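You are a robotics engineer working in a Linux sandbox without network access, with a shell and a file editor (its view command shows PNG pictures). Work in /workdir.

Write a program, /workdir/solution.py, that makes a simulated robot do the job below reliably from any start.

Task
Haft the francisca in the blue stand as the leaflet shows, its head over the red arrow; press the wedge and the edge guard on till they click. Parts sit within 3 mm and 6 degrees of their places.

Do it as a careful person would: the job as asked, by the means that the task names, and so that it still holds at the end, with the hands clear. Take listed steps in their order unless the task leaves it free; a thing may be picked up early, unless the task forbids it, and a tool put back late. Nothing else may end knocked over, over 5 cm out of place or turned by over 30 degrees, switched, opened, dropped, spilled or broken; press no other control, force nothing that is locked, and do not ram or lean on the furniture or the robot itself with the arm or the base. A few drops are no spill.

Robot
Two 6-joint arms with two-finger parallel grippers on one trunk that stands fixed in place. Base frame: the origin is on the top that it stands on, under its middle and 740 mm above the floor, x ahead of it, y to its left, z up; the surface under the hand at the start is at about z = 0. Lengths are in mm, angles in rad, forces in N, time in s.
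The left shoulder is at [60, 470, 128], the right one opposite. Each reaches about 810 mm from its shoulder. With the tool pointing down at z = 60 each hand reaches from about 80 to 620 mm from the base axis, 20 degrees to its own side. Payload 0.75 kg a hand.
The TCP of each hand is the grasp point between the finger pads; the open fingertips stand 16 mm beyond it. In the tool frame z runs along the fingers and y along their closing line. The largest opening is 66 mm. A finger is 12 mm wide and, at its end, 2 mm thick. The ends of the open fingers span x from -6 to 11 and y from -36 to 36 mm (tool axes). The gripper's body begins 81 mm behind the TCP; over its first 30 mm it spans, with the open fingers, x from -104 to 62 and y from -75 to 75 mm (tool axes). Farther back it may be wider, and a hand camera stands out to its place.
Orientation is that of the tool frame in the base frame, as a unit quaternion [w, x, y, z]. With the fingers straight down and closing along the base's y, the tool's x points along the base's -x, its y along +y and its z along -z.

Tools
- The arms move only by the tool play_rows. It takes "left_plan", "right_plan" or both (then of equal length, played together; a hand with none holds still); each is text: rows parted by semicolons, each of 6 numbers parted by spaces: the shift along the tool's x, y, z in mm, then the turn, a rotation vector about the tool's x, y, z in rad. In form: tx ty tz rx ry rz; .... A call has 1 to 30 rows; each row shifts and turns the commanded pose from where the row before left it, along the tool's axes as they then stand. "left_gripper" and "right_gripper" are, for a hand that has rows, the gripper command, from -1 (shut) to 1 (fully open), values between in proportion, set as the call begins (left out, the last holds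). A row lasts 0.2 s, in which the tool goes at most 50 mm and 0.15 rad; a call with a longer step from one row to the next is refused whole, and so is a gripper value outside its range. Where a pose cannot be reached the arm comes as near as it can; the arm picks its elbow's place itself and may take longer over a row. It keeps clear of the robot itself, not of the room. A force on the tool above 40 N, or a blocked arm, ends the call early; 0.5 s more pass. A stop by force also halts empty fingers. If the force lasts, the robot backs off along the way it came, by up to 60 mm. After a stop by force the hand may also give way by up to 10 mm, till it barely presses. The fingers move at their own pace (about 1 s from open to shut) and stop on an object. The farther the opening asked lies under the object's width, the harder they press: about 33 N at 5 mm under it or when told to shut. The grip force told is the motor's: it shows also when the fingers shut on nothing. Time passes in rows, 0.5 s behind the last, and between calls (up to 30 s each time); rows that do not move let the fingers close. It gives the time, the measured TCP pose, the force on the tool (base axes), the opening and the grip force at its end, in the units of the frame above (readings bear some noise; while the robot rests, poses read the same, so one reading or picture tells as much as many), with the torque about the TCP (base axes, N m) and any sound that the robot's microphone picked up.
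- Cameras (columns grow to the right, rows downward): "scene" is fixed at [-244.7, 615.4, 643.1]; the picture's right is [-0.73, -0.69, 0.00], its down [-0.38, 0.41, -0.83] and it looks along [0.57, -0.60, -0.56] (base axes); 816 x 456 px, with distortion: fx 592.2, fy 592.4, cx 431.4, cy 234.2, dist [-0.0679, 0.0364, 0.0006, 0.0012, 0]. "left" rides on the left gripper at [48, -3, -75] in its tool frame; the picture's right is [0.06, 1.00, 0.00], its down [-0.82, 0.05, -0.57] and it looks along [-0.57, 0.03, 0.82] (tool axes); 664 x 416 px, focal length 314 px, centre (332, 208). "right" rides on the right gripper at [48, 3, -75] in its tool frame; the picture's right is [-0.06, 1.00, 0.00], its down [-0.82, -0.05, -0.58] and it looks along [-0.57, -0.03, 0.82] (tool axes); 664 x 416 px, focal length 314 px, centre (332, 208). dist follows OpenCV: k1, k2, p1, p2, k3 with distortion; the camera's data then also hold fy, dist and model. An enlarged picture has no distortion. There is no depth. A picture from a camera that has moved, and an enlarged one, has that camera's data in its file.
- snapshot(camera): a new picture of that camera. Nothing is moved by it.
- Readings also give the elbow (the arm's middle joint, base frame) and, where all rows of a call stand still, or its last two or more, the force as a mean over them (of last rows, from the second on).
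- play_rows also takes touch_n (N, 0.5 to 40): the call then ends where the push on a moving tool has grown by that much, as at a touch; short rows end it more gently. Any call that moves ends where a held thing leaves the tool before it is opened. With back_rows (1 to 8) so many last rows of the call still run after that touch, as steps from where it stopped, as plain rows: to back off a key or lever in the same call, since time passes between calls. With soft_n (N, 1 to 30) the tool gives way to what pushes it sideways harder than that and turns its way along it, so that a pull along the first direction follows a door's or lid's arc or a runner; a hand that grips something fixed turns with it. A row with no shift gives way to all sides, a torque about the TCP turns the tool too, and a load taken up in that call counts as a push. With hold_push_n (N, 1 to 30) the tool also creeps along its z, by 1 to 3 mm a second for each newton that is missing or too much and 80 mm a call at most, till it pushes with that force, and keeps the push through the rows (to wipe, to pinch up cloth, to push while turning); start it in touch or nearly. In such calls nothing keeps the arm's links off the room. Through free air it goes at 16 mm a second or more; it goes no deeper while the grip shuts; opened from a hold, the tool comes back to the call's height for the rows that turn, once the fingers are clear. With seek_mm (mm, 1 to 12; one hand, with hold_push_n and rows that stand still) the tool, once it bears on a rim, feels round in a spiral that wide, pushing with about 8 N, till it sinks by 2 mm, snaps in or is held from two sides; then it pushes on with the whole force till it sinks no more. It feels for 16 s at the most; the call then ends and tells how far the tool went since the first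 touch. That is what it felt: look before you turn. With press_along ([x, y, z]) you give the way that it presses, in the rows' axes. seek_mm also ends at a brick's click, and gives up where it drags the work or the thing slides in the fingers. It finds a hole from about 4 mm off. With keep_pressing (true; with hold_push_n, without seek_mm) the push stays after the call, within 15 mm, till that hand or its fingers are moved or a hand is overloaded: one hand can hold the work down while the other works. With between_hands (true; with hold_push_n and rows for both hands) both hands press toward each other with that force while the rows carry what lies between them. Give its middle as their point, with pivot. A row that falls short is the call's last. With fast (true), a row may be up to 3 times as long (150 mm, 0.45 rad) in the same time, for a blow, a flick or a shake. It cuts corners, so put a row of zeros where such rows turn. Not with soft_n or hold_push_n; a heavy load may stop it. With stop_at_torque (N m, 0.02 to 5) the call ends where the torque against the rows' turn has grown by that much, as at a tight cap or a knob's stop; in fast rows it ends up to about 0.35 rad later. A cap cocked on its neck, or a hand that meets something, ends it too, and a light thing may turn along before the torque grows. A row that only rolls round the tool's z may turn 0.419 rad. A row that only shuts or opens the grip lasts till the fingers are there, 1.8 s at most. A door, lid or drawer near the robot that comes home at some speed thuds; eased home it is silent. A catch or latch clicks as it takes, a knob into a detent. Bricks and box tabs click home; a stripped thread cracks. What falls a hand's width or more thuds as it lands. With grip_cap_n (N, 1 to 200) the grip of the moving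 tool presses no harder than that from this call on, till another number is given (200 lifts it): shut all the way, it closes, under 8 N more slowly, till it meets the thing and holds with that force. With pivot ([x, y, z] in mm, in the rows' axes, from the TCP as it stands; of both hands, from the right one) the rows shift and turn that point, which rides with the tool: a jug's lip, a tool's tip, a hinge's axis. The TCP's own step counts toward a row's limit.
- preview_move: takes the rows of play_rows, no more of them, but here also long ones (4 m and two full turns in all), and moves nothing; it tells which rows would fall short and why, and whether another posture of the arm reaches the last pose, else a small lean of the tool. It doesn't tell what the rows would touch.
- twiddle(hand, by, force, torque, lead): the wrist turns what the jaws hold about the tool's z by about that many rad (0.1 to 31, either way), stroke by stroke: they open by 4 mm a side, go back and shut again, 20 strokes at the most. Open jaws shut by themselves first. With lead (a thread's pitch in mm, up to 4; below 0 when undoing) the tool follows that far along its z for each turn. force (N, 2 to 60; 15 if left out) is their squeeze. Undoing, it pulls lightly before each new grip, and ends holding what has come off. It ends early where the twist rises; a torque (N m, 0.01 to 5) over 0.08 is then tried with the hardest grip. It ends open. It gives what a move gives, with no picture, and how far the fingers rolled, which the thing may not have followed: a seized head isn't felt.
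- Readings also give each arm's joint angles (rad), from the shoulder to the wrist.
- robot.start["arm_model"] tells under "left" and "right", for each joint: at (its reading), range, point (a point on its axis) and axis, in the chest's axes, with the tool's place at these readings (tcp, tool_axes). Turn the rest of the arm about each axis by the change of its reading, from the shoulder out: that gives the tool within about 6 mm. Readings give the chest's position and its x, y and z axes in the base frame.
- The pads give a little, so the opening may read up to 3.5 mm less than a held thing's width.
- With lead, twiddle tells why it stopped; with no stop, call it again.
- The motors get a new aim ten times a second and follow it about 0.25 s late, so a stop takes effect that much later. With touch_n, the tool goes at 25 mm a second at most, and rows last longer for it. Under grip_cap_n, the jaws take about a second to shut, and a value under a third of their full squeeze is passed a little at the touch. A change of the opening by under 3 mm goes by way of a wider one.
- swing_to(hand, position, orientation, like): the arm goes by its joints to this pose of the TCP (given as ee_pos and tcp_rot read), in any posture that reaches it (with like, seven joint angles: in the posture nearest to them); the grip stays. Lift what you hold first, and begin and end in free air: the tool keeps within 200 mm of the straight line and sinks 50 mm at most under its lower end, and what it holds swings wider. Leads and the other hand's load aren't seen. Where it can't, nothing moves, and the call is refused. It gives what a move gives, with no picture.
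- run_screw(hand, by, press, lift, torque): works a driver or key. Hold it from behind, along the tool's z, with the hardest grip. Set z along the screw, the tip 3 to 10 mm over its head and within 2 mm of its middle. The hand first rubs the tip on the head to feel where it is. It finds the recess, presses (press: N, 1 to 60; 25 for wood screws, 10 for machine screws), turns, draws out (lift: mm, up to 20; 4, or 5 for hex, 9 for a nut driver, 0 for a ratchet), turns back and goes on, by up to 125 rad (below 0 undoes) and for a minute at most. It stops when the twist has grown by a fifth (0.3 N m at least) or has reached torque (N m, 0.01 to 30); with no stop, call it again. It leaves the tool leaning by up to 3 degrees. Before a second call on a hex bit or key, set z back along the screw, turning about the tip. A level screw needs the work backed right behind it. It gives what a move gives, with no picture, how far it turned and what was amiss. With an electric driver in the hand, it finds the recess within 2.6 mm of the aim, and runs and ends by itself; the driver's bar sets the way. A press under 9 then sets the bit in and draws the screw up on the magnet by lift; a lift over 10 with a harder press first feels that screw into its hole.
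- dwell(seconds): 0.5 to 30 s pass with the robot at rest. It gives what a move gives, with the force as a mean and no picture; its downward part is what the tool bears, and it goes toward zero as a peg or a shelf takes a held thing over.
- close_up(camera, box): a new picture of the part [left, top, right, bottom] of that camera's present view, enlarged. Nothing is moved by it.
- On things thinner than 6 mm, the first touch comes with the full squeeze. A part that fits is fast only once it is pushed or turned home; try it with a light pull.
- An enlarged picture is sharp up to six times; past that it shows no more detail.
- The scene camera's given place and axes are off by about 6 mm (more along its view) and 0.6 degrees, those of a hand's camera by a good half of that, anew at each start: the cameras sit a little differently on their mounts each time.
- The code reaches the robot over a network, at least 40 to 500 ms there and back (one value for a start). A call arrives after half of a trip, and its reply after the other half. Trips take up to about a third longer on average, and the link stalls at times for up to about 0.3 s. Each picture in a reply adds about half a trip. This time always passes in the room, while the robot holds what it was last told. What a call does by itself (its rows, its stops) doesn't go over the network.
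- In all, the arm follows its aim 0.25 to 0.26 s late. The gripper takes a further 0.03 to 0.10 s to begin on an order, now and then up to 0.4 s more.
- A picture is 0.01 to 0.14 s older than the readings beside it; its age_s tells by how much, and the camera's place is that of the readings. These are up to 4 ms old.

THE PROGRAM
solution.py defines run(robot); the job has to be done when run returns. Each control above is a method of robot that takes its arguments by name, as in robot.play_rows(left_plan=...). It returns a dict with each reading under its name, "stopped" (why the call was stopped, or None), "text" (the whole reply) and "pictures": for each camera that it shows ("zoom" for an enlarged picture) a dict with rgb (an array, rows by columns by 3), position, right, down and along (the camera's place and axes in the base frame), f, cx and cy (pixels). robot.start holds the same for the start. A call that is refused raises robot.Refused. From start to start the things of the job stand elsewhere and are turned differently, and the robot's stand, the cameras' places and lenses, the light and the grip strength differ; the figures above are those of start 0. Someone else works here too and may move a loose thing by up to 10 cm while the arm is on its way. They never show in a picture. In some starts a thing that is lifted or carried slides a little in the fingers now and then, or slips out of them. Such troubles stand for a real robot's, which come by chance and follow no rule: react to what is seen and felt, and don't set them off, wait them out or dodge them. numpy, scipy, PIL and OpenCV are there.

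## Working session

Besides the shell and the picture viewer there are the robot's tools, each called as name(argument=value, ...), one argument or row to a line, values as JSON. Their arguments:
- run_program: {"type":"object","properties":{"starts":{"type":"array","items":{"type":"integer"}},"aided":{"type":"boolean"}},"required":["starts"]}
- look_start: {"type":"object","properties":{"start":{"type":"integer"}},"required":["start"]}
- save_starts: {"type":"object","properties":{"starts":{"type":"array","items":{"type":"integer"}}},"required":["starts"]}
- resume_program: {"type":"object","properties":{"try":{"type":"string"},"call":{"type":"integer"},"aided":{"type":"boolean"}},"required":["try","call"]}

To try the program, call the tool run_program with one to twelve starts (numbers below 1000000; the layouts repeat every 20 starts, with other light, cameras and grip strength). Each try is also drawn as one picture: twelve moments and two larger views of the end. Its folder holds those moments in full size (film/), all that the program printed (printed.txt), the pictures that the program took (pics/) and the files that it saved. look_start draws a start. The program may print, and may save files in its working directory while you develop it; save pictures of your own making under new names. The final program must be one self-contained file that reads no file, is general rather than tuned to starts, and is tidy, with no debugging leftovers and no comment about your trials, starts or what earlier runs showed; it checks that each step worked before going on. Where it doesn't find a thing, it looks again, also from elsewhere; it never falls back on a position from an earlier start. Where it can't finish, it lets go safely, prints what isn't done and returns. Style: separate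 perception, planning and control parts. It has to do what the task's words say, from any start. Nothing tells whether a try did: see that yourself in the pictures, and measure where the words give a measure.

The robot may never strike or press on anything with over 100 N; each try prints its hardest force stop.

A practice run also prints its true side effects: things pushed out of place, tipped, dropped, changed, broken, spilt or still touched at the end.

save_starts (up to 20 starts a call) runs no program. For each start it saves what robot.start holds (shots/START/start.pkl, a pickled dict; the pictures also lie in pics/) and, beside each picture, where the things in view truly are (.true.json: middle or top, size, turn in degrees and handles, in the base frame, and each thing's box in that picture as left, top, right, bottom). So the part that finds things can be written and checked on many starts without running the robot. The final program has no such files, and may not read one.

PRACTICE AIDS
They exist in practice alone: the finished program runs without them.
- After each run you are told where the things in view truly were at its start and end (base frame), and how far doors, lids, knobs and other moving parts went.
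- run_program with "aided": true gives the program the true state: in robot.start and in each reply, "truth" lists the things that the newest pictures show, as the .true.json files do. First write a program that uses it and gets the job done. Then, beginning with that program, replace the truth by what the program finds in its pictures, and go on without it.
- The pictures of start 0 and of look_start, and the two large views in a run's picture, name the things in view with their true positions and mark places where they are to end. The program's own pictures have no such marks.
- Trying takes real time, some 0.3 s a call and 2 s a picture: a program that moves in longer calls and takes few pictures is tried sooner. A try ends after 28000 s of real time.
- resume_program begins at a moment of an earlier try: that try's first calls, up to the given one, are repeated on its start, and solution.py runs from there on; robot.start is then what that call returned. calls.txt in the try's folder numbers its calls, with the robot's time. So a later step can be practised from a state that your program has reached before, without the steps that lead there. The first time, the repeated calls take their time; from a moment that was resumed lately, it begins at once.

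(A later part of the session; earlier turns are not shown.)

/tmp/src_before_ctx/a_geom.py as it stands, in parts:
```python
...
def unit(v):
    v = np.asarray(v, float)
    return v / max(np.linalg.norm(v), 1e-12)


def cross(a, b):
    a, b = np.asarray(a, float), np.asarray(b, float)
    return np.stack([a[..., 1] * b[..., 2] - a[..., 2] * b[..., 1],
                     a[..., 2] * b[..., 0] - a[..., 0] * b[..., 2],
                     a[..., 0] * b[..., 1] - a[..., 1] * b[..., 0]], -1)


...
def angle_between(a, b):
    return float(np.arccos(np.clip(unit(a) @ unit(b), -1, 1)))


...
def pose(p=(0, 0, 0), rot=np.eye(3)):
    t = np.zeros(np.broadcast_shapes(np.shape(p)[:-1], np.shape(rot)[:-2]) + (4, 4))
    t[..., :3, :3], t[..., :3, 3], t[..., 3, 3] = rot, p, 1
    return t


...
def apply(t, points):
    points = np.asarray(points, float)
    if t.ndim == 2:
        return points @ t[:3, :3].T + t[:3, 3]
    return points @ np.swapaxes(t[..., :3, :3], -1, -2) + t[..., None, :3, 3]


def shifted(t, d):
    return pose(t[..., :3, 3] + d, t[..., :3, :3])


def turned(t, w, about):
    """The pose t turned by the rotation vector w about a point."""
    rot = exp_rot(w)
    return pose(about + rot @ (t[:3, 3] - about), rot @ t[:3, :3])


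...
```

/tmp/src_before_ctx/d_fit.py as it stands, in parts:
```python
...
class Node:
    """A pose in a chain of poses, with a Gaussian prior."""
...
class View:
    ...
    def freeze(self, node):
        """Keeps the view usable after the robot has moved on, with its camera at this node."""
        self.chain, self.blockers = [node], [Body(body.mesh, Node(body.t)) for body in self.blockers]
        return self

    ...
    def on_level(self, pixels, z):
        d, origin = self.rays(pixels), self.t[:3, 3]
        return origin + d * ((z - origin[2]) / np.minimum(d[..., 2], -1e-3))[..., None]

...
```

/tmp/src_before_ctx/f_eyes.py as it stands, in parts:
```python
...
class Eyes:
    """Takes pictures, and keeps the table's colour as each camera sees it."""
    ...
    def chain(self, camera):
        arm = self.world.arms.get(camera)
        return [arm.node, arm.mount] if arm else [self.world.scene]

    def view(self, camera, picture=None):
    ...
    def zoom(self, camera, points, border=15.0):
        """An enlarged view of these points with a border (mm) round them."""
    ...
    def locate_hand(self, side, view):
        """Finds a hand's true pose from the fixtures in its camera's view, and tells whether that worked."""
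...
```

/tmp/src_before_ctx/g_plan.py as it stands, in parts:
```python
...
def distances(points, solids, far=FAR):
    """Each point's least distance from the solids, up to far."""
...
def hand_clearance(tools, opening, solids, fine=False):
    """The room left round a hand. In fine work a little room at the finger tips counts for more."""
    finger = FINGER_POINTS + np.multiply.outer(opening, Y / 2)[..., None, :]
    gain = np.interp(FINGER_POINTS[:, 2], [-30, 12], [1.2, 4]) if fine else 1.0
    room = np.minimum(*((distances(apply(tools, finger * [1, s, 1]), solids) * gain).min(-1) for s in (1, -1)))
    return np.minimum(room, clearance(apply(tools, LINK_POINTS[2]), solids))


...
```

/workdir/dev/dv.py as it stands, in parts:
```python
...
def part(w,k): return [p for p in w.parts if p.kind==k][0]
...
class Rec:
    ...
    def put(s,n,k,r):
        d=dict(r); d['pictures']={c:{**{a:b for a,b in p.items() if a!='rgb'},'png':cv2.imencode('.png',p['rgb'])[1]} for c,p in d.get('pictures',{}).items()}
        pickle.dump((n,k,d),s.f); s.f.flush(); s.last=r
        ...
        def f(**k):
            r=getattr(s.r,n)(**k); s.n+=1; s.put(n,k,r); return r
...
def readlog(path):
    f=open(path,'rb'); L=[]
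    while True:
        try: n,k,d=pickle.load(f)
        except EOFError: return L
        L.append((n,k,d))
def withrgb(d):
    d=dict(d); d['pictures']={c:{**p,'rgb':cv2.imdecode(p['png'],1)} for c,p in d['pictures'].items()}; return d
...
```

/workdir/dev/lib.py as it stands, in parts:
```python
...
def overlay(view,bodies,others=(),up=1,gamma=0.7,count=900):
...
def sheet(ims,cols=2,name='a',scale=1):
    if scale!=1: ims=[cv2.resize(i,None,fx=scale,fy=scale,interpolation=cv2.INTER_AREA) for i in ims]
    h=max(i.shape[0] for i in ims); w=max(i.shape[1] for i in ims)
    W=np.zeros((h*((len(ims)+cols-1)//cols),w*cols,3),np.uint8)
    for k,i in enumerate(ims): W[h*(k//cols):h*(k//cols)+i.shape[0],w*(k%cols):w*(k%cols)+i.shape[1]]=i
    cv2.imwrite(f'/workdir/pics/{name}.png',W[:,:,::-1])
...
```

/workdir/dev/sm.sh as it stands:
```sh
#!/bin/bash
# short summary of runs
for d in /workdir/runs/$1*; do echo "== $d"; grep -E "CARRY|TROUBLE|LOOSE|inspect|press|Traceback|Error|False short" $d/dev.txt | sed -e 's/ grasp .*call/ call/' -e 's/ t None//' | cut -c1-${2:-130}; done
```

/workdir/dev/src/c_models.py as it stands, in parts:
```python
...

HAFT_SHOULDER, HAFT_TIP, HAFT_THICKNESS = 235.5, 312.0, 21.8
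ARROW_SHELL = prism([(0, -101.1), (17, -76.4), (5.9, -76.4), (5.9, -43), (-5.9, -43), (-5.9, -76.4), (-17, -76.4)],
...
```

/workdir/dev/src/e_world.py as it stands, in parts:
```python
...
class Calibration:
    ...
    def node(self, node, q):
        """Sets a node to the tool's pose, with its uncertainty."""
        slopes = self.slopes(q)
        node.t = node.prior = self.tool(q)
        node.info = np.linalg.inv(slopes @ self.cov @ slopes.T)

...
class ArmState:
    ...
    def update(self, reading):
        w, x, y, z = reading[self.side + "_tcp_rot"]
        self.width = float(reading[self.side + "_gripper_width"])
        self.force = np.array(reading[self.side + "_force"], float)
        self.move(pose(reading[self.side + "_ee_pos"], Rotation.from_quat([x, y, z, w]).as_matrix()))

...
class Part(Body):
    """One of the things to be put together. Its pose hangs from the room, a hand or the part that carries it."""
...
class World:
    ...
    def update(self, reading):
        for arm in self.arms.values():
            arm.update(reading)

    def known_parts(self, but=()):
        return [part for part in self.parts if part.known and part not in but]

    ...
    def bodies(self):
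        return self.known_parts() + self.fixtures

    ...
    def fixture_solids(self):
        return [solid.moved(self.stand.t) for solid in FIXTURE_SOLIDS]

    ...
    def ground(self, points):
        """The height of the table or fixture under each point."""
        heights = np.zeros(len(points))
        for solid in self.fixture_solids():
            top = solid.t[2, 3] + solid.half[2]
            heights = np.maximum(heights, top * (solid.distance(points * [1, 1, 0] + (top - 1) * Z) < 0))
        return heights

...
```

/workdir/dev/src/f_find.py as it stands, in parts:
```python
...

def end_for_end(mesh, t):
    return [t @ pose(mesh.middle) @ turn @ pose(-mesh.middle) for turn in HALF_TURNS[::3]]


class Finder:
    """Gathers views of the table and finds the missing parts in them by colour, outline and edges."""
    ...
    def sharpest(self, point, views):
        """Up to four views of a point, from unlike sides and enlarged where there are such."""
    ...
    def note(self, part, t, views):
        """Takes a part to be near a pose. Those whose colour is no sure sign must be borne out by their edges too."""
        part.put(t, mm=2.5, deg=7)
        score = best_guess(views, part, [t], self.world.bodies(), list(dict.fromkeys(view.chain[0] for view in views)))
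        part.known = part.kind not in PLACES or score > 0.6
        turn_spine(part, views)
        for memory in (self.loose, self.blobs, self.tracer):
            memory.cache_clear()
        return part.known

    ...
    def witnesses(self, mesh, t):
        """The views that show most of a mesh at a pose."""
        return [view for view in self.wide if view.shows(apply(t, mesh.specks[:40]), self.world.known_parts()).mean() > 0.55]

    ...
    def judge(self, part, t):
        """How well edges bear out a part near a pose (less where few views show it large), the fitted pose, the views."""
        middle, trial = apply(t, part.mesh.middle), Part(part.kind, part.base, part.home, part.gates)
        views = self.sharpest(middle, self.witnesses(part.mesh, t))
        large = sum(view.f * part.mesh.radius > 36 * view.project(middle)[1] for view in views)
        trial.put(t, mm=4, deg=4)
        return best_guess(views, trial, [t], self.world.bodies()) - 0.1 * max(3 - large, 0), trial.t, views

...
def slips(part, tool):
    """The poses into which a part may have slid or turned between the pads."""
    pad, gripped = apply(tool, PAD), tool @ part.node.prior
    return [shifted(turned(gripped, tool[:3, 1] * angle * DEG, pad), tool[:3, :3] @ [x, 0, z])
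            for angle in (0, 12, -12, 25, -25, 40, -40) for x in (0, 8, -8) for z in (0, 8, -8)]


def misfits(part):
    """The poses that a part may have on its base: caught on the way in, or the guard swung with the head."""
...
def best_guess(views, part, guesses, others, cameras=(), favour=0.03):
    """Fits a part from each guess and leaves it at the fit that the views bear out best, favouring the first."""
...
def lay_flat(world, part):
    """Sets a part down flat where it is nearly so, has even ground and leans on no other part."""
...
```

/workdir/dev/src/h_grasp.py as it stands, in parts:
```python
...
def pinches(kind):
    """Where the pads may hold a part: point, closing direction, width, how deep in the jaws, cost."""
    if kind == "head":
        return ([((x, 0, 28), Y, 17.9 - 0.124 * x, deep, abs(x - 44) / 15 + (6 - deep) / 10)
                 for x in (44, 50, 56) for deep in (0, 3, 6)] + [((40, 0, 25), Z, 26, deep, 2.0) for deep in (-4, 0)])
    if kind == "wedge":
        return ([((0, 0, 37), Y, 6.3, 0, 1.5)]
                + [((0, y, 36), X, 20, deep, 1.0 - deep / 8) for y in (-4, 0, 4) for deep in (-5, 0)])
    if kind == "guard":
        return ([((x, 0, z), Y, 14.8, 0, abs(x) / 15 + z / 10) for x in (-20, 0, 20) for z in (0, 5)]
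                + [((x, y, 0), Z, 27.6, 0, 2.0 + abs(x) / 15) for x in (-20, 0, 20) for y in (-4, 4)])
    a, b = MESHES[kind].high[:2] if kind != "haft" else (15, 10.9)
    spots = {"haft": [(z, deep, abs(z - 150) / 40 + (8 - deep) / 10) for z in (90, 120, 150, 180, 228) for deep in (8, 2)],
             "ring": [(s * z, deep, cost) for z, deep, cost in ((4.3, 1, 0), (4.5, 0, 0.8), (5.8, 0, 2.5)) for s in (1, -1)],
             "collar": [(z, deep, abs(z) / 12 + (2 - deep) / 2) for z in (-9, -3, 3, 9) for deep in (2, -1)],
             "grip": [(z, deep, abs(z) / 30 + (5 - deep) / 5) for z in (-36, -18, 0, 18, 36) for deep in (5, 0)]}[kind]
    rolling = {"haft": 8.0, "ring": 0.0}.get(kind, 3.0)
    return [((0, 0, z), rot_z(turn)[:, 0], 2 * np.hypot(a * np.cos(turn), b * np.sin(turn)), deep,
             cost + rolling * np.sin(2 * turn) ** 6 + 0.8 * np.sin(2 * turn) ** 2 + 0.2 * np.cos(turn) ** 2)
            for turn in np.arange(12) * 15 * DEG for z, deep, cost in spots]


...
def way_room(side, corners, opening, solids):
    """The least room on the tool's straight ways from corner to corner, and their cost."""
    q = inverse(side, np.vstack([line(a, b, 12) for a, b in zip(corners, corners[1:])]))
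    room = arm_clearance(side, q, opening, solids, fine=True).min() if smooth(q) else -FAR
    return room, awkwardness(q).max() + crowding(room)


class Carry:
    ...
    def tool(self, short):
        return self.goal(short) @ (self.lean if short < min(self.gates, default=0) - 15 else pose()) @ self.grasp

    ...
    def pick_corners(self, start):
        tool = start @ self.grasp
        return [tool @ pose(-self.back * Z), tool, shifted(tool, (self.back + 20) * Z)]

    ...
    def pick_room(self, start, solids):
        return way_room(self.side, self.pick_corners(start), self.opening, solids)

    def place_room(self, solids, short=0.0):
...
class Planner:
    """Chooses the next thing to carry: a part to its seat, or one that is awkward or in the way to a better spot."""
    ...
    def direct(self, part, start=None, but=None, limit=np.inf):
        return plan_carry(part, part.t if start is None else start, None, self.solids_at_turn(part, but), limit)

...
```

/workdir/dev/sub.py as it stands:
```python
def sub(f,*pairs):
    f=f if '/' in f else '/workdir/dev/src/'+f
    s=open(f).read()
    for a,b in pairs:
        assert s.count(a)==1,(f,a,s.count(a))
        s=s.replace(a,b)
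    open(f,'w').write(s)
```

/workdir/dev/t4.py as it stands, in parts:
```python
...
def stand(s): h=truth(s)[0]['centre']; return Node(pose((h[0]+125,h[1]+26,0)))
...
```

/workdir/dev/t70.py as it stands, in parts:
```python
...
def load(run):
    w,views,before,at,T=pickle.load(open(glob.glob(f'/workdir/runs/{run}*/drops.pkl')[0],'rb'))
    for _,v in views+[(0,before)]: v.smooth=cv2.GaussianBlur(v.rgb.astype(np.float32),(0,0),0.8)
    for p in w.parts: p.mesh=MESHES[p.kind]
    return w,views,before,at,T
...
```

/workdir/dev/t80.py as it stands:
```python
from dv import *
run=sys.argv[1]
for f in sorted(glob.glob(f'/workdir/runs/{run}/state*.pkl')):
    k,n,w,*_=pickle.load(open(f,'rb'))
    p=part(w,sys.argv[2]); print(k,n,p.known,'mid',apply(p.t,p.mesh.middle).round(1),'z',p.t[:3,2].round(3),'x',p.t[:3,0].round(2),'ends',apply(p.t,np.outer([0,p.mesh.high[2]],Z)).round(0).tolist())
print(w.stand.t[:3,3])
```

```bash
cd /workdir/dev; python - <<'EOF'
from sub import sub
sub('h_grasp.py',('''        return way_room(self.side, self.pick_corners(start), self.opening, solids)
''','''        """The room and cost of the pick, which should begin well clear of the part itself."""
        corners = self.pick_corners(start)
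        room, cost = way_room(self.side, corners, self.opening, solids)
        return room, cost + max(13 - hand_clearance(corners[0], self.opening, self.part.solids(start)), 0) / 2
'''))
sub('c_models.py',('HAFT_SHOULDER, HAFT_TIP, HAFT_THICKNESS = 235.5, 312.0, 21.8','HAFT_BALANCE, HAFT_SHOULDER, HAFT_TIP, HAFT_THICKNESS = 134.0, 235.5, 312.0, 21.8'))
sub('f_find.py',('''def end_for_end(mesh, t):''','''def rested(world, haft, t):
    """The pose in which the haft, lying on its flat side along the same line, rests on what is under it."""
    along, balance = unit(t[:3, 2] * [1, 1, 0]), apply(t, HAFT_BALANCE * Z) * [1, 1, 0]
    flat = pose(balance - HAFT_BALANCE * along, np.c_[cross(Z, along), Z, along])
    points = apply(flat, PART_POINTS["haft"] * [0.6, 1, 1])
    points, levels, slopes = points[points[:, 2] < -6], np.arange(95.0), np.linspace(-0.45, 0.45, 181)
    solids = world.fixture_solids() + [solid for other in world.known_parts([haft]) for solid in other.solids()]
    tops = ((distances(points[:, None] * [1, 1, 0] + np.outer(levels, Z), solids, 1.0) < 0.5) * levels).max(1)
    heights = (tops - points[:, 2] - np.outer(slopes, (points - balance) @ along)).max(1)
    return shifted(turned(flat, cross(along, Z) * slopes[heights.argmin()], balance), heights.min() * Z)


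def suppose(world, part, t, mm, deg):
    """Takes a part to be near a pose. The haft's height shows poorly, so it follows from where the haft lies."""
    if part.kind == "haft" and abs(t[2, 2]) < 0.5:
        t, mm, deg = rested(world, part, t), [mm, mm, 1.2], [0.5, 0.5, deg]
    part.put(t, mm=mm, deg=deg)


def end_for_end(mesh, t):'''),
('''        part.put(t, mm=2.5, deg=7)
        score = best_guess(views, part, [t], self.world.bodies(), list(dict.fromkeys(view.chain[0] for view in views)))
''','''        suppose(self.world, part, t, 2.5, 7)
        cameras = list(dict.fromkeys(view.chain[0] for view in views))
        score = best_guess(views, part, [part.t], self.world.bodies(), cameras)
'''),
('''        middle, trial = apply(t, part.mesh.middle), Part(part.kind, part.base, part.home, part.gates)
        views = self.sharpest(middle, self.witnesses(part.mesh, t))
''','''        trial = Part(part.kind, part.base, part.home, part.gates)
        suppose(self.world, trial, t, 4, 4)
        middle = apply(trial.t, part.mesh.middle)
        views = self.sharpest(middle, self.witnesses(part.mesh, trial.t))
'''),
('''        trial.put(t, mm=4, deg=4)
        return best_guess(views, trial, [t], self''','''        return best_guess(views, trial, [trial.t], self'''))
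EOF
cat rp.py; cat t74.py; cat t70.py
```

```text
"""replays a logged run with the code that it ran: python3 -c 'import rp' with RUN=028"""
import os,glob,sys
RUN=glob.glob('/workdir/runs/%s*'%os.environ['RUN'])[0]; os.environ.setdefault('SRC',RUN+'/src')
from dv import *
import lib
class Done(BaseException): pass
class Fake:
    class Refused(Exception): pass
    def __init__(s,until=10**9):
        s.L=readlog(RUN+'/log.pkl'); s.start=withrgb(s.L[0][2]); s.i=0; s.n=0; s.until=until
    def __getattr__(s,n):
        def f(**k):
            s.i+=1; s.n+=1
            if s.i>=len(s.L) or s.n>s.until: raise Done
            m,kk,d=s.L[s.i]; assert m==n,(s.i,m,n); s.last=withrgb(d); return s.last
        return f
def wrap(cls,name,before=None,after=None):
    f=getattr(cls,name)
    def g(self,*a,**k):
        ctx=before(self,*a,**k) if before else None
        r=f(self,*a,**k)
        if after: after(self,r,ctx,*a,**k)
        return r
    setattr(cls,name,g)
def go(r):
    try: lib.run(r)
    except Done: pass
from t70 import *
def bg(views,part,g,*a,**k):
    x=bg0(views,part,g,*a,**k); S.append((round(x,2),len(views),int(np.linalg.norm(apply(part.t,part.mesh.middle)-C)))); return x
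bg0=lib.best_guess; lib.best_guess=bg; ims=[]
def idf(f,paint,pt,v): x=id0(f,paint,pt,v); I.append((pt.round().tolist(),len(v),x)); return x
id0=Finder.identify; Finder.identify=idf
for a in sys.argv[1:]:
    s,kind=a.split(':'); w,views,before,at,T=load(f'039_start{s}'); tr=[t for t in T if kind in t['name']][-1]; C=np.array(tr['centre'],float); p=part(w,kind); p.known=False
    for q in w.parts:
        if not q.known and q is not p: q.put(pose((900,900,0)))
    f=Finder(w); f.wide=[views[0][1]]
    for k,v in sorted(views[1:],key=lambda kv:kv[0]!=kind):
        f.wide.append(v); S=[]; I=[]; t0=time.time(); left=f.solve()
        print(a,len(f.wide),'%.0fs'%(time.time()-t0),sorted(S,reverse=True)[:4],I,flush=True)
        if p.known: break
    print('  =>',p.known,(apply(p.t,p.mesh.middle)-C).round(1),'tilt',round(angle_between(p.t[:3,2],Z)/DEG),tr['tilt'],flush=True)
    if p.known:
        v=min([v for k,v in views[1:] if v.shows(C[None],border=20)[0]] or [views[0][1]],key=lambda v:v.project(C)[1]); px,d=v.project(C); h=(p.mesh.radius+15)*v.f/d*3
        M=np.array([[150/h,0,150-150/h*(px[0]*3+1)],[0,150/h,150-150/h*(px[1]*3+1)]]); ims.append(cv2.warpAffine(cv2.dilate(overlay(v,[p],up=3,count=200),np.ones((2,2))),M,(300,300)))
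if ims: sheet(ims,4,name=os.environ.get('N','a'))
from dv import *
def load(run):
    w,views,before,at,T=pickle.load(open(glob.glob(f'/workdir/runs/{run}*/drops.pkl')[0],'rb'))
    for _,v in views+[(0,before)]: v.smooth=cv2.GaussianBlur(v.rgb.astype(np.float32),(0,0),0.8)
    for p in w.parts: p.mesh=MESHES[p.kind]
    return w,views,before,at,T
if __name__=='__main__':
    ims=[]
    for s in (71,74,75,78,79,72):
        w,views,before,at,T=load(f'039_start{s}'); ims.append(views[0][1].rgb); print(s,[k for k,v in views])
    sheet(ims,2)
```

```bash
cd /workdir/dev; sed -n 1,88p src/f_eyes.py | grep -n "def \|snapshot\|close_up"; cat > t82.py <<'EOF'
"""finder on the logged views that follow a state: t82.py run:state:kind[:last call]"""
from dv import *
class One:
    def snapshot(s,**k): return s.d
    close_up=snapshot
def bg(views,part,g,*a,**k):
    x=bg0(views,part,g,*a,**k); S.append((round(x,2),len(views),int(np.linalg.norm(apply(part.t,part.mesh.middle)-C)))); return x
bg0=lib.best_guess; lib.best_guess=bg; ims=[]
def idf(f,paint,pt,v): x=id0(f,paint,pt,v); I.append((pt.round().tolist(),len(v),x)); return x
id0=Finder.identify; Finder.identify=idf
for a in sys.argv[1:]:
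    run,st,kind,*last=a.split(':'); run=glob.glob(f'/workdir/runs/{run}*')[0]
    k,n,w,samples,prep,arms,lens=pickle.load(open(f'{run}/state{int(st):02d}.pkl','rb')); L=readlog(run+'/log.pkl')
    for p in w.parts: p.mesh=MESHES[p.kind]
    r=One(); r.start={'pictures':lens}; e=Eyes(r,w); e.samples=samples; f=Finder(w); p=[q for q in w.parts if q.kind==kind and not q.known][0]
    end=int(last[0]) if last else n+40; T=[t for m,kk,d in L[n:end] for t in d.get('truth',[]) if kind in t['name']]; C=np.array(T[-1]['centre'],float); node=None
    def solve():
        global S,I
        S=[]; I=[]; t0=time.time(); f.solve(); print(a,len(f.wide),len(f.close),'%.0fs'%(time.time()-t0),sorted(S,reverse=True)[:4],I,flush=True)
    for m,kk,d in L[n+1:end]:
        if m=='snapshot':
            if f.wide: solve()
            if p.known: break
            r.d=withrgb(d); v=e.view(kk['camera']); node=w.scene
            if kk['camera']!='scene': e.locate_hand(kk['camera'],v); node=Node(v.t,1.5,0.4)
            f.wide.append(v.freeze(node))
        elif m=='close_up': r.d=withrgb(d); f.close.append(e.zoom(kk['camera'],v.on_level(v.size/2,0)[None],60).freeze(node))
        else: w.update(d)
    if p.known: lay_flat(w,p)
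    print('  =>',p.known,(apply(p.t,p.mesh.middle)-C).round(1),'tilt',round(angle_between(p.t[:3,2],Z)/DEG),T[-1]['tilt'],flush=True)
    if p.known:
        c=Planner(w).direct(p); print('   plan',c and (c.side,round(c.cost,1),c.opening))
        ims+=[cv2.resize(overlay(v,[p],count=300),(664,416)) for v in f.wide[-2:]]
if ims: sheet(ims,2)
EOF
python t82.py 040_start91:3:haft:93 040_start91:9:haft:172 040_start91:11:haft:202; python t74.py 71:haft 74:haft 75:haft 79:haft 2>&1 | grep "=>"
```

```text
12:    def __init__(self, robot, world):
15:    def chain(self, camera):
19:    def view(self, camera, picture=None):
20:        picture = picture or self.robot.snapshot(camera=camera)["pictures"][camera]
32:    def zoom(self, camera, points, border=15.0):
42:        return self.view(camera, self.robot.close_up(camera=camera, box=corners)["pictures"]["zoom"])
44:    def learn(self, fit):
50:    def find_mount(self, side, view):
57:    def locate_hand(self, side, view):
73:    def measure(self, views, bodies, nodes):
80:def blind_line(fit, views, part, bases, point, way):
040_start91:3:haft:93 1 0 1s [(0.57, 1, 69), (0.56, 1, 58), (0.53, 1, 48), (0.52, 1, 44)] []
040_start91:3:haft:93 2 0 7s [(0.72, 2, 5), (0.68, 2, 14), (0.65, 2, 13), (0.65, 2, 12)] []
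040_start91:3:haft:93 3 0 9s [(0.66, 3, 2), (0.66, 3, 2), (0.64, 3, 47), (0.63, 3, 65)] []
  => False [-26.4  -4.7  96.3] tilt 86 91
040_start91:9:haft:172 1 0 1s [(0.77, 1, 3), (0.74, 1, 17), (0.71, 1, 15), (0.69, 1, 31)] []
  => False [ -0.9 -11.1 -14.5] tilt 93 91
040_start91:11:haft:202 1 0 1s [(0.8, 1, 25), (0.77, 1, 15), (0.72, 1, 12), (0.71, 1, 39)] []
  => False [ -9.4   4.6 -26.3] tilt 89 91
  => False [ 5.3 23.2 65.4] tilt 91 99
  => False [-128.   -71.6  217.3] tilt 29 93
  => True [ 1.9 -0.9 -2. ] tilt 92 91
  => True [ 0.2  0.2 -1. ] tilt 90 90
```

```bash
cd /workdir/dev; python - <<'EOF'
from sub import sub
sub('/workdir/dev/t82.py',("    if p.known: lay_flat(w,p)","    if not p.known: solve()\n    if p.known: lay_flat(w,p)"))
EOF
python t82.py 040_start91:3:haft:93 040_start91:9:haft:172 040_start91:11:haft:202 & N=b python t74.py 71:haft 74:haft 2>&1; wait; cat > /tmp/t.py <<'EOF'
import sys; sys.path.insert(0,'/workdir/dev')
from t70 import *
ims=[]
for s in (71,74):
    w,views,before,at,T=load(f'039_start{s}'); tr=[t for t in T if 'haft' in t['name']][-1]; print(tr['centre'],tr['yaw'],tr['tilt'])
    p=part(w,'haft')
    for sg in (1,-1):
        al=sg*rot_z(tr['yaw']*DEG)@Y; t=pose(np.array(tr['centre'])-156*al,np.c_[cross(Z,al),Z,al]); r=rested(w,p,t); print(sg,apply(r,p.mesh.middle).round(1),angle_between(r[:3,2],Z)/DEG)
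    print([(q.kind,q.known,q.t[:3,3].round()) for q in w.parts],w.stand.t[:3,3])
    ims+=[v.rgb for k,v in views if k=='haft'][:2]
sheet(ims,2,name='c')
EOF
python /tmp/t.py
```

```text
040_start91:3:haft:93 1 0 3s [(0.57, 1, 69), (0.56, 1, 58), (0.53, 1, 48), (0.52, 1, 44)] []
71:haft 2 12s [(0.6, 2, 27), (0.57, 2, 29), (0.56, 2, 83), (0.55, 2, 45)] []
040_start91:3:haft:93 2 0 12s [(0.72, 2, 5), (0.68, 2, 14), (0.65, 2, 13), (0.65, 2, 12)] []
71:haft 3 14s [(0.59, 2, 170), (0.59, 1, 179), (0.58, 2, 160), (0.57, 3, 110)] []
040_start91:3:haft:93 3 0 14s [(0.66, 3, 2), (0.66, 3, 2), (0.64, 3, 47), (0.63, 3, 65)] []
71:haft 4 21s [(0.54, 4, 25), (0.54, 4, 24), (0.53, 4, 22), (0.52, 4, 39)] []
040_start91:3:haft:93 4 0 20s [(0.79, 4, 4), (0.77, 4, 3), (0.77, 4, 3), (0.68, 4, 17)] []
  => True [-3.4 -0.9 -3.1] tilt 91 91
   plan None
040_start91:9:haft:172 1 0 2s [(0.77, 1, 3), (0.74, 1, 17), (0.71, 1, 15), (0.69, 1, 31)] []
040_start91:9:haft:172 2 0 7s [(0.89, 2, 3), (0.89, 1, 75), (0.85, 2, 4), (0.84, 2, 2)] []
  => True [-1.3  0.3 -2.7] tilt 91 91
   plan None
040_start91:11:haft:202 1 0 2s [(0.8, 1, 25), (0.77, 1, 15), (0.72, 1, 12), (0.71, 1, 39)] []
71:haft 5 19s [(0.54, 4, 25), (0.54, 4, 24), (0.53, 4, 22), (0.52, 4, 39)] []
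040_start91:11:haft:202 2 0 9s [(0.72, 2, 15), (0.69, 2, 6), (0.69, 2, 6), (0.69, 1, 76)] []
  => False [ -9.4   4.6 -26.3] tilt 89 91
71:haft 6 15s [(0.54, 4, 23), (0.52, 4, 24), (0.51, 4, 40), (0.51, 4, 26)] []
71:haft 7 14s [(0.53, 4, 40), (0.53, 4, 40), (0.53, 4, 40), (0.52, 4, 47)] []
71:haft 8 14s [(0.54, 3, 455), (0.54, 3, 454), (0.53, 4, 40), (0.53, 4, 40)] []
71:haft 9 14s [(0.66, 4, 468), (0.66, 4, 468), (0.65, 4, 464), (0.63, 4, 460)] []
71:haft 10 15s [(0.66, 4, 468), (0.66, 4, 468), (0.65, 4, 464), (0.63, 4, 460)] []
  => False [ 5.3 23.2 65.4] tilt 91 99
74:haft 2 7s [(0.49, 2, 142), (0.49, 2, 122), (0.48, 2, 123), (0.47, 2, 151)] []
74:haft 3 10s [(0.64, 3, 80), (0.64, 3, 20), (0.63, 3, 74), (0.63, 3, 54)] []
74:haft 4 13s [(0.7, 4, 3), (0.69, 4, 65), (0.69, 4, 3), (0.68, 4, 17)] []
74:haft 5 14s [(0.61, 4, 279), (0.61, 4, 268), (0.6, 4, 277), (0.6, 1, 405)] []
74:haft 6 15s [(0.61, 4, 279), (0.61, 4, 268), (0.6, 4, 277), (0.59, 4, 315)] []
74:haft 7 16s [(0.61, 4, 268), (0.6, 4, 282), (0.6, 4, 277), (0.59, 4, 315)] []
  => False [-128.   -71.6  217.3] tilt 29 93
[192.0, 30.0, 33.0] -1.0 99
1 [192.   28.8  64. ] 71.37887165824824
-1 [192.   31.3  62.5] 109.76704393201341
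[('haft', False, array([196., 209., 101.])), ('ring', True, array([383., 271.,  19.])), ('grip', True, array([229., 100.,  39.])), ('ring', True, array([481.,  61.,   7.])), ('collar', True, array([400., -71.,  14.])), ('head', False, array([ 374., -104.,  162.])), ('wedge', False, array([320., -18., 211.])), ('guard', True, array([87.,  1., 13.]))] [315.65  76.89   0.  ]
[493.0, 61.0, 15.0] 17.0 93
1 [493.   61.   16.2] 89.14056330730376
-1 [493.   61.   16.1] 92.5783100780887
[('haft', False, array([316.,  46.,  95.])), ('ring', True, array([359., 377.,   7.])), ('grip', True, array([475.,  -3.,  45.])), ('ring', True, array([192., 195.,   7.])), ('collar', True, array([495., -96.,  14.])), ('head', True, array([ 400., -277.,   35.])), ('wedge', False, array([ 379., -101.,  231.])), ('guard', True, array([ 374., -195.,   13.]))] [365.37 -22.11   0.  ]
```

View /workdir/pics/c.png

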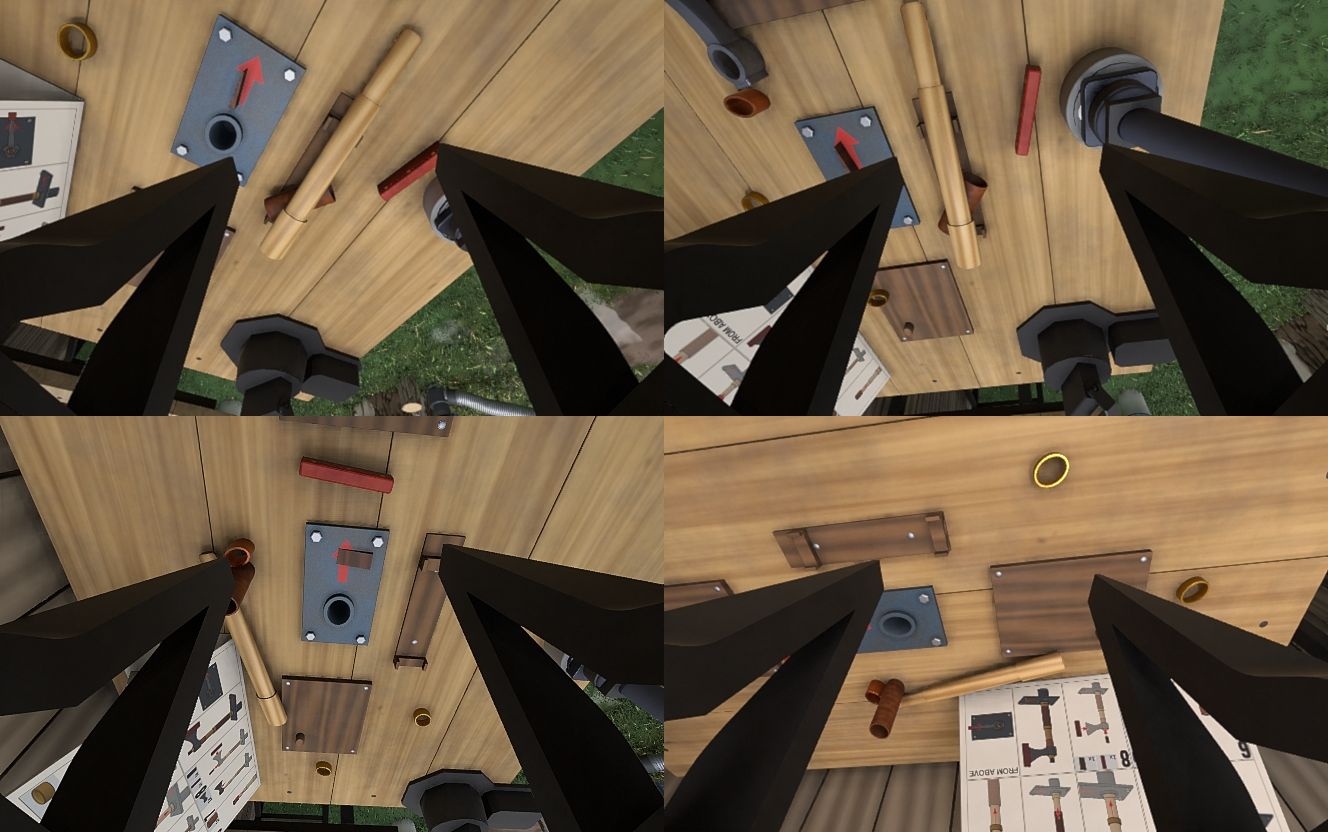

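```bash
cd /workdir/dev; python - <<'EOF'
from sub import sub
s=open('src/f_find.py').read()
a=s.index('def rested(world'); b=s.index('def end_for_end')
s=s[:a]+'''def rested(world, t):
    """The pose in which the haft, lying on its flat side along the same line, rests on the table and the fixtures."""
    along, balance = unit(t[:3, 2] * [1, 1, 0]), apply(t, HAFT_BALANCE * Z) * [1, 1, 0]
    flat = pose(balance - HAFT_BALANCE * along, np.c_[cross(Z, along), Z, along])
    points, slopes = apply(flat, PART_POINTS["haft"] * [0.6, 1, 1]), np.linspace(-0.45, 0.45, 181)
    heights = (world.ground(points) - points[:, 2] - np.outer(slopes, (points - balance) @ along)).max(1)
    return shifted(turned(flat, cross(along, Z) * slopes[heights.argmin()], balance), heights.min() * Z)


def rest_haft(world, haft, views, score):
    """A lying haft's height shows poorly: takes it to be at rest, unless it shows much better higher up."""
    free, guesses = haft.t, [rested(world, rested(world, haft.t) @ pose((x, 0, z))) for x in (0, 7, -7) for z in (0, 12, -12)]
    haft.put(guesses[0], mm=[3, 3, 1.2], deg=[0.5, 0.5, 4])
    if best_guess(views, haft, guesses, world.bodies()) < score - 0.12 and apply(free - haft.t, HAFT_BALANCE * Z)[2] > 0:
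        haft.put(free, mm=2.5, deg=2)


'''+s[b:]
open('src/f_find.py','w').write(s)
sub('f_find.py',('''        suppose(self.world, part, t, 2.5, 7)
        cameras = list(dict.fromkeys(view.chain[0] for view in views))
        score = best_guess(views, part, [part.t], self.world.bodies(), cameras)
''','''        part.put(t, mm=2.5, deg=7)
        score = best_guess(views, part, [t], self.world.bodies(), list(dict.fromkeys(view.chain[0] for view in views)))
        if part.kind == "haft" and abs(t[2, 2]) < 0.5:
            rest_haft(self.world, part, views, score)
'''),
('''        trial = Part(part.kind, part.base, part.home, part.gates)
        suppose(self.world, trial, t, 4, 4)
        middle = apply(trial.t, part.mesh.middle)
        views = self.sharpest(middle, self.witnesses(part.mesh, trial.t))
''','''        middle, trial = apply(t, part.mesh.middle), Part(part.kind, part.base, part.home, part.gates)
        views = self.sharpest(middle, self.witnesses(part.mesh, t))
'''),
('''        return best_guess(views, trial, [trial.t], self''','''        trial.put(t, mm=4, deg=4)
        return best_guess(views, trial, [t], self'''))
sub('h_grasp.py',('''    spots = {"haft": [(z, deep, abs(z - 150) / 40 + (8 - deep) / 10) for z in (90, 120, 150, 180, 228) for deep in (8, 2)],''',
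'''    spots = {"haft": [(z, deep, abs(z - 150) / 40 + cost) for z in (90, 120, 150, 180, 228)
                      for deep, cost in ((8, 0), (2, 0.6), (-3, 3))],'''))
EOF
python t82.py 040_start91:3:haft:93 040_start91:9:haft:172 040_start91:11:haft:202 & N=b python t74.py 71:haft 74:haft 75:haft 79:haft 2>&1; wait
```

```text
040_start91:3:haft:93 1 0 2s [(0.49, 1, 43), (0.48, 1, 43), (0.47, 1, 89), (0.47, 1, 82)] []
71:haft 2 11s [(0.89, 2, 3), (0.88, 2, 3), (0.88, 2, 3), (0.84, 2, 7)] []
  => True [-0.  -3.5 -1.2] tilt 101 99
040_start91:3:haft:93 2 0 10s [(0.67, 2, 27), (0.66, 2, 26), (0.66, 2, 17), (0.65, 2, 92)] []
74:haft 2 10s [(0.66, 2, 83), (0.65, 2, 163), (0.64, 2, 83), (0.64, 2, 71)] []
040_start91:3:haft:93 3 0 12s [(0.73, 3, 1), (0.69, 3, 1), (0.66, 3, 13), (0.63, 3, 15)] []
74:haft 3 14s [(0.68, 3, 75), (0.68, 3, 74), (0.66, 1, 389), (0.65, 3, 92)] []
040_start91:3:haft:93 4 0 21s [(0.81, 4, 3), (0.79, 4, 3), (0.78, 4, 3), (0.77, 4, 3)] []
  => True [-3.6 -0.2  0.1] tilt 91 91
   plan ('left', np.float64(4.4), np.float64(41.0))
040_start91:9:haft:172 1 0 3s [(0.65, 1, 21), (0.63, 1, 48), (0.6, 1, 64), (0.6, 1, 37)] []
74:haft 4 22s [(0.85, 4, 2), (0.82, 4, 3), (0.78, 4, 17), (0.74, 4, 65)] []
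  => True [ 0.7 -2.8  0.1] tilt 93 93
040_start91:9:haft:172 2 0 8s [(0.91, 1, 83), (0.87, 2, 28), (0.87, 2, 28), (0.84, 1, 56)] []
  => True [-4.9 15.3 -3.5] tilt 92 91
   plan ('left', np.float64(6.3), np.float64(41.0))
040_start91:11:haft:202 1 0 2s [(0.94, 1, 27), (0.9, 1, 29), (0.88, 1, 59), (0.88, 1, 30)] []
75:haft 2 11s [(0.84, 2, 2), (0.81, 2, 2), (0.77, 2, 5), (0.74, 2, 14)] []
040_start91:11:haft:202 2 0 8s [(0.71, 2, 33), (0.71, 2, 26), (0.68, 2, 27), (0.67, 2, 27)] []
  => False [ -9.4   4.6 -26.3] tilt 89 91
75:haft 3 13s [(0.85, 3, 2), (0.82, 3, 3), (0.82, 3, 3), (0.81, 3, 2)] []
  => True [ 1.6 -0.6 -2.4] tilt 92 91
79:haft 2 8s [(0.95, 2, 1), (0.95, 2, 0), (0.94, 2, 1), (0.94, 2, 1)] []
  => True [0.4 0.6 1.4] tilt 90 90
```

```bash
cd /workdir/dev; python - <<'EOF'
from sub import sub
sub('f_find.py',('''    pad, gripped = apply(tool, PAD), tool @ part.node.prior
    return [shifted(turned(gripped, tool[:3, 1] * angle * DEG, pad), tool[:3, :3] @ [x, 0, z])
            for angle in (0, 12, -12, 25, -25, 40, -40) for x in (0, 8, -8) for z in (0, 8, -8)]
''','''    pad, gripped = apply(tool, PAD), tool @ part.node.prior
    lengthwise = (18, -18, 28, -28) if part.kind == "haft" and part.failed_picks else ()
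    return ([shifted(turned(gripped, tool[:3, 1] * angle * DEG, pad), tool[:3, :3] @ [x, 0, z])
             for angle in (0, 12, -12, 25, -25, 40, -40) for x in (0, 8, -8) for z in (0, 8, -8)]
            + [gripped @ pose(slide * Z) for slide in lengthwise])
'''))
EOF
cat > drop.json <<'EOF'
{"11": [["haft",0.1],["wedge",0.1]], "12": [["head",0.4],["guard",0.1]], "15": [["haft",0.3],["wedge",0.25]], "18": [["head",0.0],["grip",0.2]]}
EOF
```

```text
(no output)
```

run_program(
  starts=[91,92,95,98],
  aided=true,
)

```text
start 91: the program ran to its end; ended at 1246 s after 606 calls; force stops 0; side effects: none; picture: runs/041_start91/film.png
truly, at the start (base frame, mm): short hickory haft middle [195.0, 54.0, 25.0], turned 0.0 degrees; brass grip ring middle [382.0, 276.0, 17.0], turned 21.0 degrees; leather grip middle [229.0, 102.0, 36.0], turned 83.0 degrees; brass grip ring middle [481.0, 66.0, 7.0], turned 80.0 degrees; copper collar middle [399.0, -66.0, 14.0], turned 162.0 degrees; blunt francisca head middle [350.0, -224.0, 73.0], turned 91.0 degrees; walnut wedge middle [265.0, -175.0, 32.0], turned -90.0 degrees; red leather edge guard middle [89.0, 1.0, 14.0], turned -106.0 degrees; leaflet middle [564.0, 340.0, 133.0], turned -90.0 degrees
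truly, at the end (base frame, mm): short hickory haft middle [315.0, 78.0, 112.0], turned 90.0 degrees; brass grip ring middle [315.0, 79.0, 31.0], turned -91.0 degrees; leather grip middle [315.0, 79.0, 83.0], turned 88.0 degrees; brass grip ring middle [315.0, 78.0, 135.0], turned 92.0 degrees; copper collar middle [315.0, 76.0, 205.0], turned 89.0 degrees; blunt francisca head middle [314.0, 27.0, 257.0], turned 82.0 degrees; walnut wedge middle [261.0, -22.0, 10.0], turned 92.0 degrees; red leather edge guard middle [99.0, -137.0, 14.0], turned 179.0 degrees; leaflet middle [564.0, 340.0, 133.0], turned -90.0 degrees
Trouble: the haft was let fall
Trouble: the haft catches on its way in
Trouble: the wedge was let fall
Trouble: no hand can take the wedge from where it lies
Trouble: no hand can take the wedge from where it lies
Trouble: no hand can take the wedge from where it lies
Trouble: no hand can take the wedge from where it lies
Not done: wedge, guard
calls 606 real 1525 cpu 215

start 92: the program ran to its end; ended at 693 s after 365 calls; force stops 0; side effects: none; picture: runs/041_start92/film.png
truly, at the start (base frame, mm): short hickory haft middle [145.0, 4.0, 25.0], turned 0.0 degrees; brass grip ring middle [334.0, 117.0, 7.0], turned -2.0 degrees; leather grip middle [381.0, 242.0, 37.0], turned 81.0 degrees; brass grip ring middle [55.0, 97.0, 7.0], turned -20.0 degrees; copper collar middle [158.0, 209.0, 14.0], turned 59.0 degrees; blunt francisca head middle [300.0, -274.0, 73.0], turned 91.0 degrees; walnut wedge middle [214.0, -225.0, 32.0], turned -90.0 degrees; red leather edge guard middle [377.0, -67.0, 14.0], turned -100.0 degrees; leaflet middle [496.0, 347.0, 133.0], turned -89.0 degrees
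truly, at the end (base frame, mm): short hickory haft middle [265.0, 30.0, 112.0], turned 89.0 degrees; brass grip ring middle [265.0, 30.0, 135.0], turned -91.0 degrees; leather grip middle [265.0, 29.0, 83.0], turned -88.0 degrees; brass grip ring middle [265.0, 30.0, 31.0], turned -91.0 degrees; copper collar middle [265.0, 30.0, 205.0], turned -90.0 degrees; blunt francisca head middle [419.0, -272.0, 9.0], turned 173.0 degrees; walnut wedge middle [214.0, -225.0, 32.0], turned -90.0 degrees; red leather edge guard middle [498.0, -440.0, 14.0], turned 0.0 degrees; leaflet middle [496.0, 347.0, 133.0], turned -89.0 degrees
Trouble: the head was let fall
Trouble: the guard was let fall
Trouble: no hand can take the head from where it lies
Trouble: no hand can take the head from where it lies
Trouble: no hand can take the head from where it lies
Trouble: no hand can take the head from where it lies
Not done: head, wedge, guard
calls 365 real 891 cpu 154

start 95: the program ran to its end; ended at 2019 s after 352 calls; force stops 4, the hardest at 47 N; side effects: none; picture: runs/041_start95/film.png
truly, at the start (base frame, mm): short hickory haft middle [145.0, 54.0, 25.0], turned 0.0 degrees; brass grip ring middle [12.0, 293.0, 7.0], turned 109.0 degrees; leather grip middle [307.0, 72.0, 53.0], turned 50.0 degrees; brass grip ring middle [316.0, 174.0, 7.0], turned 97.0 degrees; copper collar middle [204.0, 95.0, 19.0], turned -142.0 degrees; blunt francisca head middle [300.0, -224.0, 73.0], turned 91.0 degrees; walnut wedge middle [215.0, -175.0, 32.0], turned -90.0 degrees; red leather edge guard middle [420.0, -78.0, 14.0], turned -65.0 degrees; leaflet middle [481.0, 216.0, 133.0], turned -86.0 degrees
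truly, at the end (base frame, mm): short hickory haft middle [89.0, -193.0, 12.0], turned 131.0 degrees; brass grip ring middle [12.0, 293.0, 7.0], turned 109.0 degrees; leather grip middle [307.0, 72.0, 53.0], turned 50.0 degrees; brass grip ring middle [316.0, 174.0, 7.0], turned 97.0 degrees; copper collar middle [203.0, 95.0, 19.0], turned -141.0 degrees; blunt francisca head middle [300.0, -224.0, 73.0], turned 91.0 degrees; walnut wedge middle [215.0, -175.0, 32.0], turned -90.0 degrees; red leather edge guard middle [420.0, -78.0, 14.0], turned -65.0 degrees; leaflet middle [481.0, 216.0, 133.0], turned -86.0 degrees
Trouble: the haft was let fall
Trouble: the haft is not where it was thought to be
Trouble: cannot find the haft
Trouble: cannot find the haft
Trouble: the haft does not lie in the fingers as it should
Trouble: the haft is not where it was thought to be
Trouble: cannot find the haft
Traceback (most recent call last):
  File "/workdir/dev/full.py", line 92, in main
    lib.run(r)
    ~~~~~~~^^^
  File "/workdir/dev/src/n_job.py", line 81, in run
    job.assemble()
    ~~~~~~~~~~~~^^
  File "/workdir/dev/src/n_job.py", line 68, in assemble
    self.attempt(self.advance)
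    ~~~~~~~~~~~~^^^^^^^^^^^^^^
  File "/workdir/dev/full.py", line 63, in att
    return att0(j,f)
  File "/workdir/dev/src/n_job.py", line 28, in attempt
    action()
    ~~~~~~^^
  File "/workdir/dev/full.py", line 60, in f
    try: action()
         ~~~~~~^^
  File "/workdir/dev/full.py", line 9, in g
    ctx=before(self,*a,**k) if before else None
        ~~~~~~^^^^^^^^^^^^^
  File "/workdir/dev/full.py", line 55, in adv
    if time.time()-T0>LIMIT: raise KeyboardInterrupt
                             ^^^^^^^^^^^^^^^^^^^^^^^
KeyboardInterrupt
calls 352 real 2746 cpu 1356

start 98: the program ran to its end; ended at 1066 s after 382 calls; force stops 0; side effects: none; picture: runs/041_start98/film.png
truly, at the start (base frame, mm): short hickory haft middle [195.0, 4.0, 25.0], turned 0.0 degrees; brass grip ring middle [332.0, 358.0, 17.0], turned -122.0 degrees; leather grip middle [339.0, 140.0, 24.0], turned 13.0 degrees; brass grip ring middle [84.0, 237.0, 7.0], turned -70.0 degrees; copper collar middle [374.0, 176.0, 24.0], turned -147.0 degrees; blunt francisca head middle [350.0, -274.0, 73.0], turned 91.0 degrees; walnut wedge middle [264.0, -225.0, 32.0], turned -90.0 degrees; red leather edge guard middle [338.0, -455.0, 14.0], turned 177.0 degrees; leaflet middle [554.0, 250.0, 133.0], turned -90.0 degrees
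truly, at the end (base frame, mm): short hickory haft middle [315.0, 30.0, 112.0], turned 90.0 degrees; brass grip ring middle [316.0, 30.0, 135.0], turned -90.0 degrees; leather grip middle [316.0, 30.0, 83.0], turned -90.0 degrees; brass grip ring middle [315.0, 30.0, 31.0], turned 91.0 degrees; copper collar middle [315.0, 30.0, 205.0], turned -90.0 degrees; blunt francisca head middle [417.0, -291.0, 14.0], turned 148.0 degrees; walnut wedge middle [264.0, -225.0, 32.0], turned -90.0 degrees; red leather edge guard middle [338.0, -455.0, 14.0], turned 177.0 degrees; leaflet middle [554.0, 250.0, 133.0], turned -90.0 degrees
Trouble: the grip is not where it was thought to be
Trouble: the grip was let fall
Trouble: the head was let fall
Trouble: no hand can take the head from where it lies
Trouble: no hand can take the head from where it lies
Trouble: no hand can take the head from where it lies
Trouble: no hand can take the head from where it lies
Not done: head, wedge, guard
calls 382 real 1350 cpu 381
```

```bash
cd /workdir/dev; for s in 92 98; do python t80.py 041_start$s head | tail -5 | cut -c1-130; done; python t80.py 041_start91 wedge | tail -6| cut -c1-130; ./sm.sh 041_start91 120 | tail -32
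```

```text
11 348 True mid [ 419.2 -271.1    9.9] z [ 0.99 -0.11  0.01] x [-0.11 -0.99 -0.09] ends [[386.0, -218.0, 14.0], [466.0, -227.0, 15
12 348 False mid [ 419.2 -271.1    9.9] z [ 0.99 -0.11  0.01] x [-0.11 -0.99 -0.09] ends [[386.0, -218.0, 14.0], [466.0, -227.0, 1
13 354 False mid [ 419.7 -271.3   10.7] z [ 0.99 -0.11  0.01] x [-0.11 -0.99 -0.08] ends [[387.0, -218.0, 15.0], [466.0, -227.0, 1
14 359 False mid [ 419.3 -271.     9.7] z [ 0.99 -0.12  0.01] x [-0.11 -0.99 -0.09] ends [[386.0, -218.0, 14.0], [466.0, -227.0, 1
[264.46  30.35  -0.  ]
11 311 False mid [ 353.5 -273.8  158.4] z [-0.03 -0.03  1.  ] x [-0.01 -1.   -0.03] ends [[355.0, -224.0, 121.0], [353.0, -226.0, 
12 330 False mid [ 414.9 -292.7   13.8] z [ 0.84 -0.53 -0.1 ] x [-0.53 -0.85 -0.  ] ends [[408.0, -230.0, 18.0], [476.0, -273.0, 1
13 347 False mid [ 414.6 -294.3   16. ] z [ 0.84 -0.53 -0.1 ] x [-0.53 -0.85 -0.  ] ends [[408.0, -232.0, 20.0], [476.0, -275.0, 1
14 364 False mid [ 415. -293.   15.] z [ 0.84 -0.53 -0.1 ] x [-0.53 -0.85 -0.  ] ends [[408.0, -231.0, 19.0], [476.0, -273.0, 11.0
[315.07  27.71  -0.  ]
11 505 False mid [ 274.5 -166.6  177. ] z [-0.01 -0.09  1.  ] x [ 0.05 -0.99 -0.09] ends [[275.0, -165.0, 156.0], [274.0, -169.0, 
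12 547 True mid [260.2 -23.   10. ] z [ 0.04 -1.    0.  ] x [ 0. -0. -1.] ends [[259.0, -2.0, 10.0], [261.0, -44.0, 10.0]]
13 547 False mid [260.2 -23.   10. ] z [ 0.04 -1.    0.  ] x [ 0. -0. -1.] ends [[259.0, -2.0, 10.0], [261.0, -44.0, 10.0]]
14 570 False mid [261.1 -22.8  10. ] z [ 0.04 -1.    0.  ] x [ 0. -0. -1.] ends [[260.0, -1.0, 10.0], [262.0, -44.0, 10.0]]
15 586 False mid [259.4 -21.   10. ] z [ 0.05 -1.   -0.  ] x [ 0.  0. -1.] ends [[258.0, 0.0, 10.0], [260.0, -43.0, 10.0]]
[314.32  79.7   -0.  ]
  press 4 short -5.4 off 3.3 turn 0.7 [-4.5 -0.2 11.9] []
CARRY haft right cost 1.4 spot None w 30 open 52 back 50 call 191
  LOOSE short 48.1 off 15.4 turn 3.6 -> False short 47.2 off 7.3 turn 1.2
  advance 7 False short 47.2 off 7.3 turn 1.2 [  0.5 -15.2   5.4]
  LOOSE short 52.5 off 15.7 turn 3.9 -> False short 52.9 off 5.5 turn 1.5
  advance 7 False short 52.9 off 5.5 turn 1.5 [ -0.2 -12.    4.9]
  press 4 short -0.8 off 3.7 turn 1.1 [ -2.4 -12.1   9.7] []
  inspect True short -0.1 off 0.4 turn 1.6 twists [-1.5]
CARRY ring left cost 2.5 spot None w 29 open 51 back 50 call 266
  press 2 short -0.7 off 2.1 turn 0.4 [0.8 0.5 6.2] []
  inspect True short -0.1 off 0.7 turn 2.6 twists [-1.2 -1.8]
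CARRY grip left cost 0.6 spot None w 30 open 52 back 50 call 315
  press 2 short -0.9 off 1.4 turn 0.3 [ 0.9 -0.6  5.7] []
  inspect True short 0.0 off 0.4 turn 1.6 twists [-1.5 -1.8 -1.6]
CARRY ring right cost 1.9 spot None w 29 open 51 back 50 call 367
  press 2 short -0.8 off 1.1 turn 0.6 [-0.1 -4.   4.8] []
  inspect True short 0.2 off 0.7 turn 2.4 twists [-0.6 -1.8 -0.8  2.2]
CARRY collar left cost 0.3 spot None w 25 open 47 back 50 call 415
  press 3 short -1.2 off 2.9 turn 1.1 [ 4.1 -3.4 10.1] []
  inspect True short -0.9 off 0.5 turn 0.7 twists [-0.2 -1.8 -1.5  2.  -0.5]
CARRY head right cost 1.3 spot None w 12 open 34 back 50 call 451
  press 2 short 0.9 off 2.3 turn 0.9 [7.4 8.1 2.1] []
  inspect True short 0.3 off 0.3 turn 1.7 twists [-1.2 -1.8 -1.6  2.2 -0.5  0.4]
CARRY wedge right cost 2.9 spot None w 6 open 28 back 50 call 486
  !! TROUBLE the wedge was let fall call 501
  !! TROUBLE the wedge has slipped out of the fingers call 503
CARRY guard right cost 2.5 spot [ 100.  -140.    13.4] w 15 open 37 back 50 call 525
  press 2 short 0.7 off 1.9 turn 0.7 [ 1.2 -2.3 16.2] ['thud']
  !! TROUBLE no hand can take the wedge from where it lies call 547
  !! TROUBLE no hand can take the wedge from where it lies call 570
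  !! TROUBLE no hand can take the wedge from where it lies call 586
  !! TROUBLE no hand can take the wedge from where it lies call 605
```

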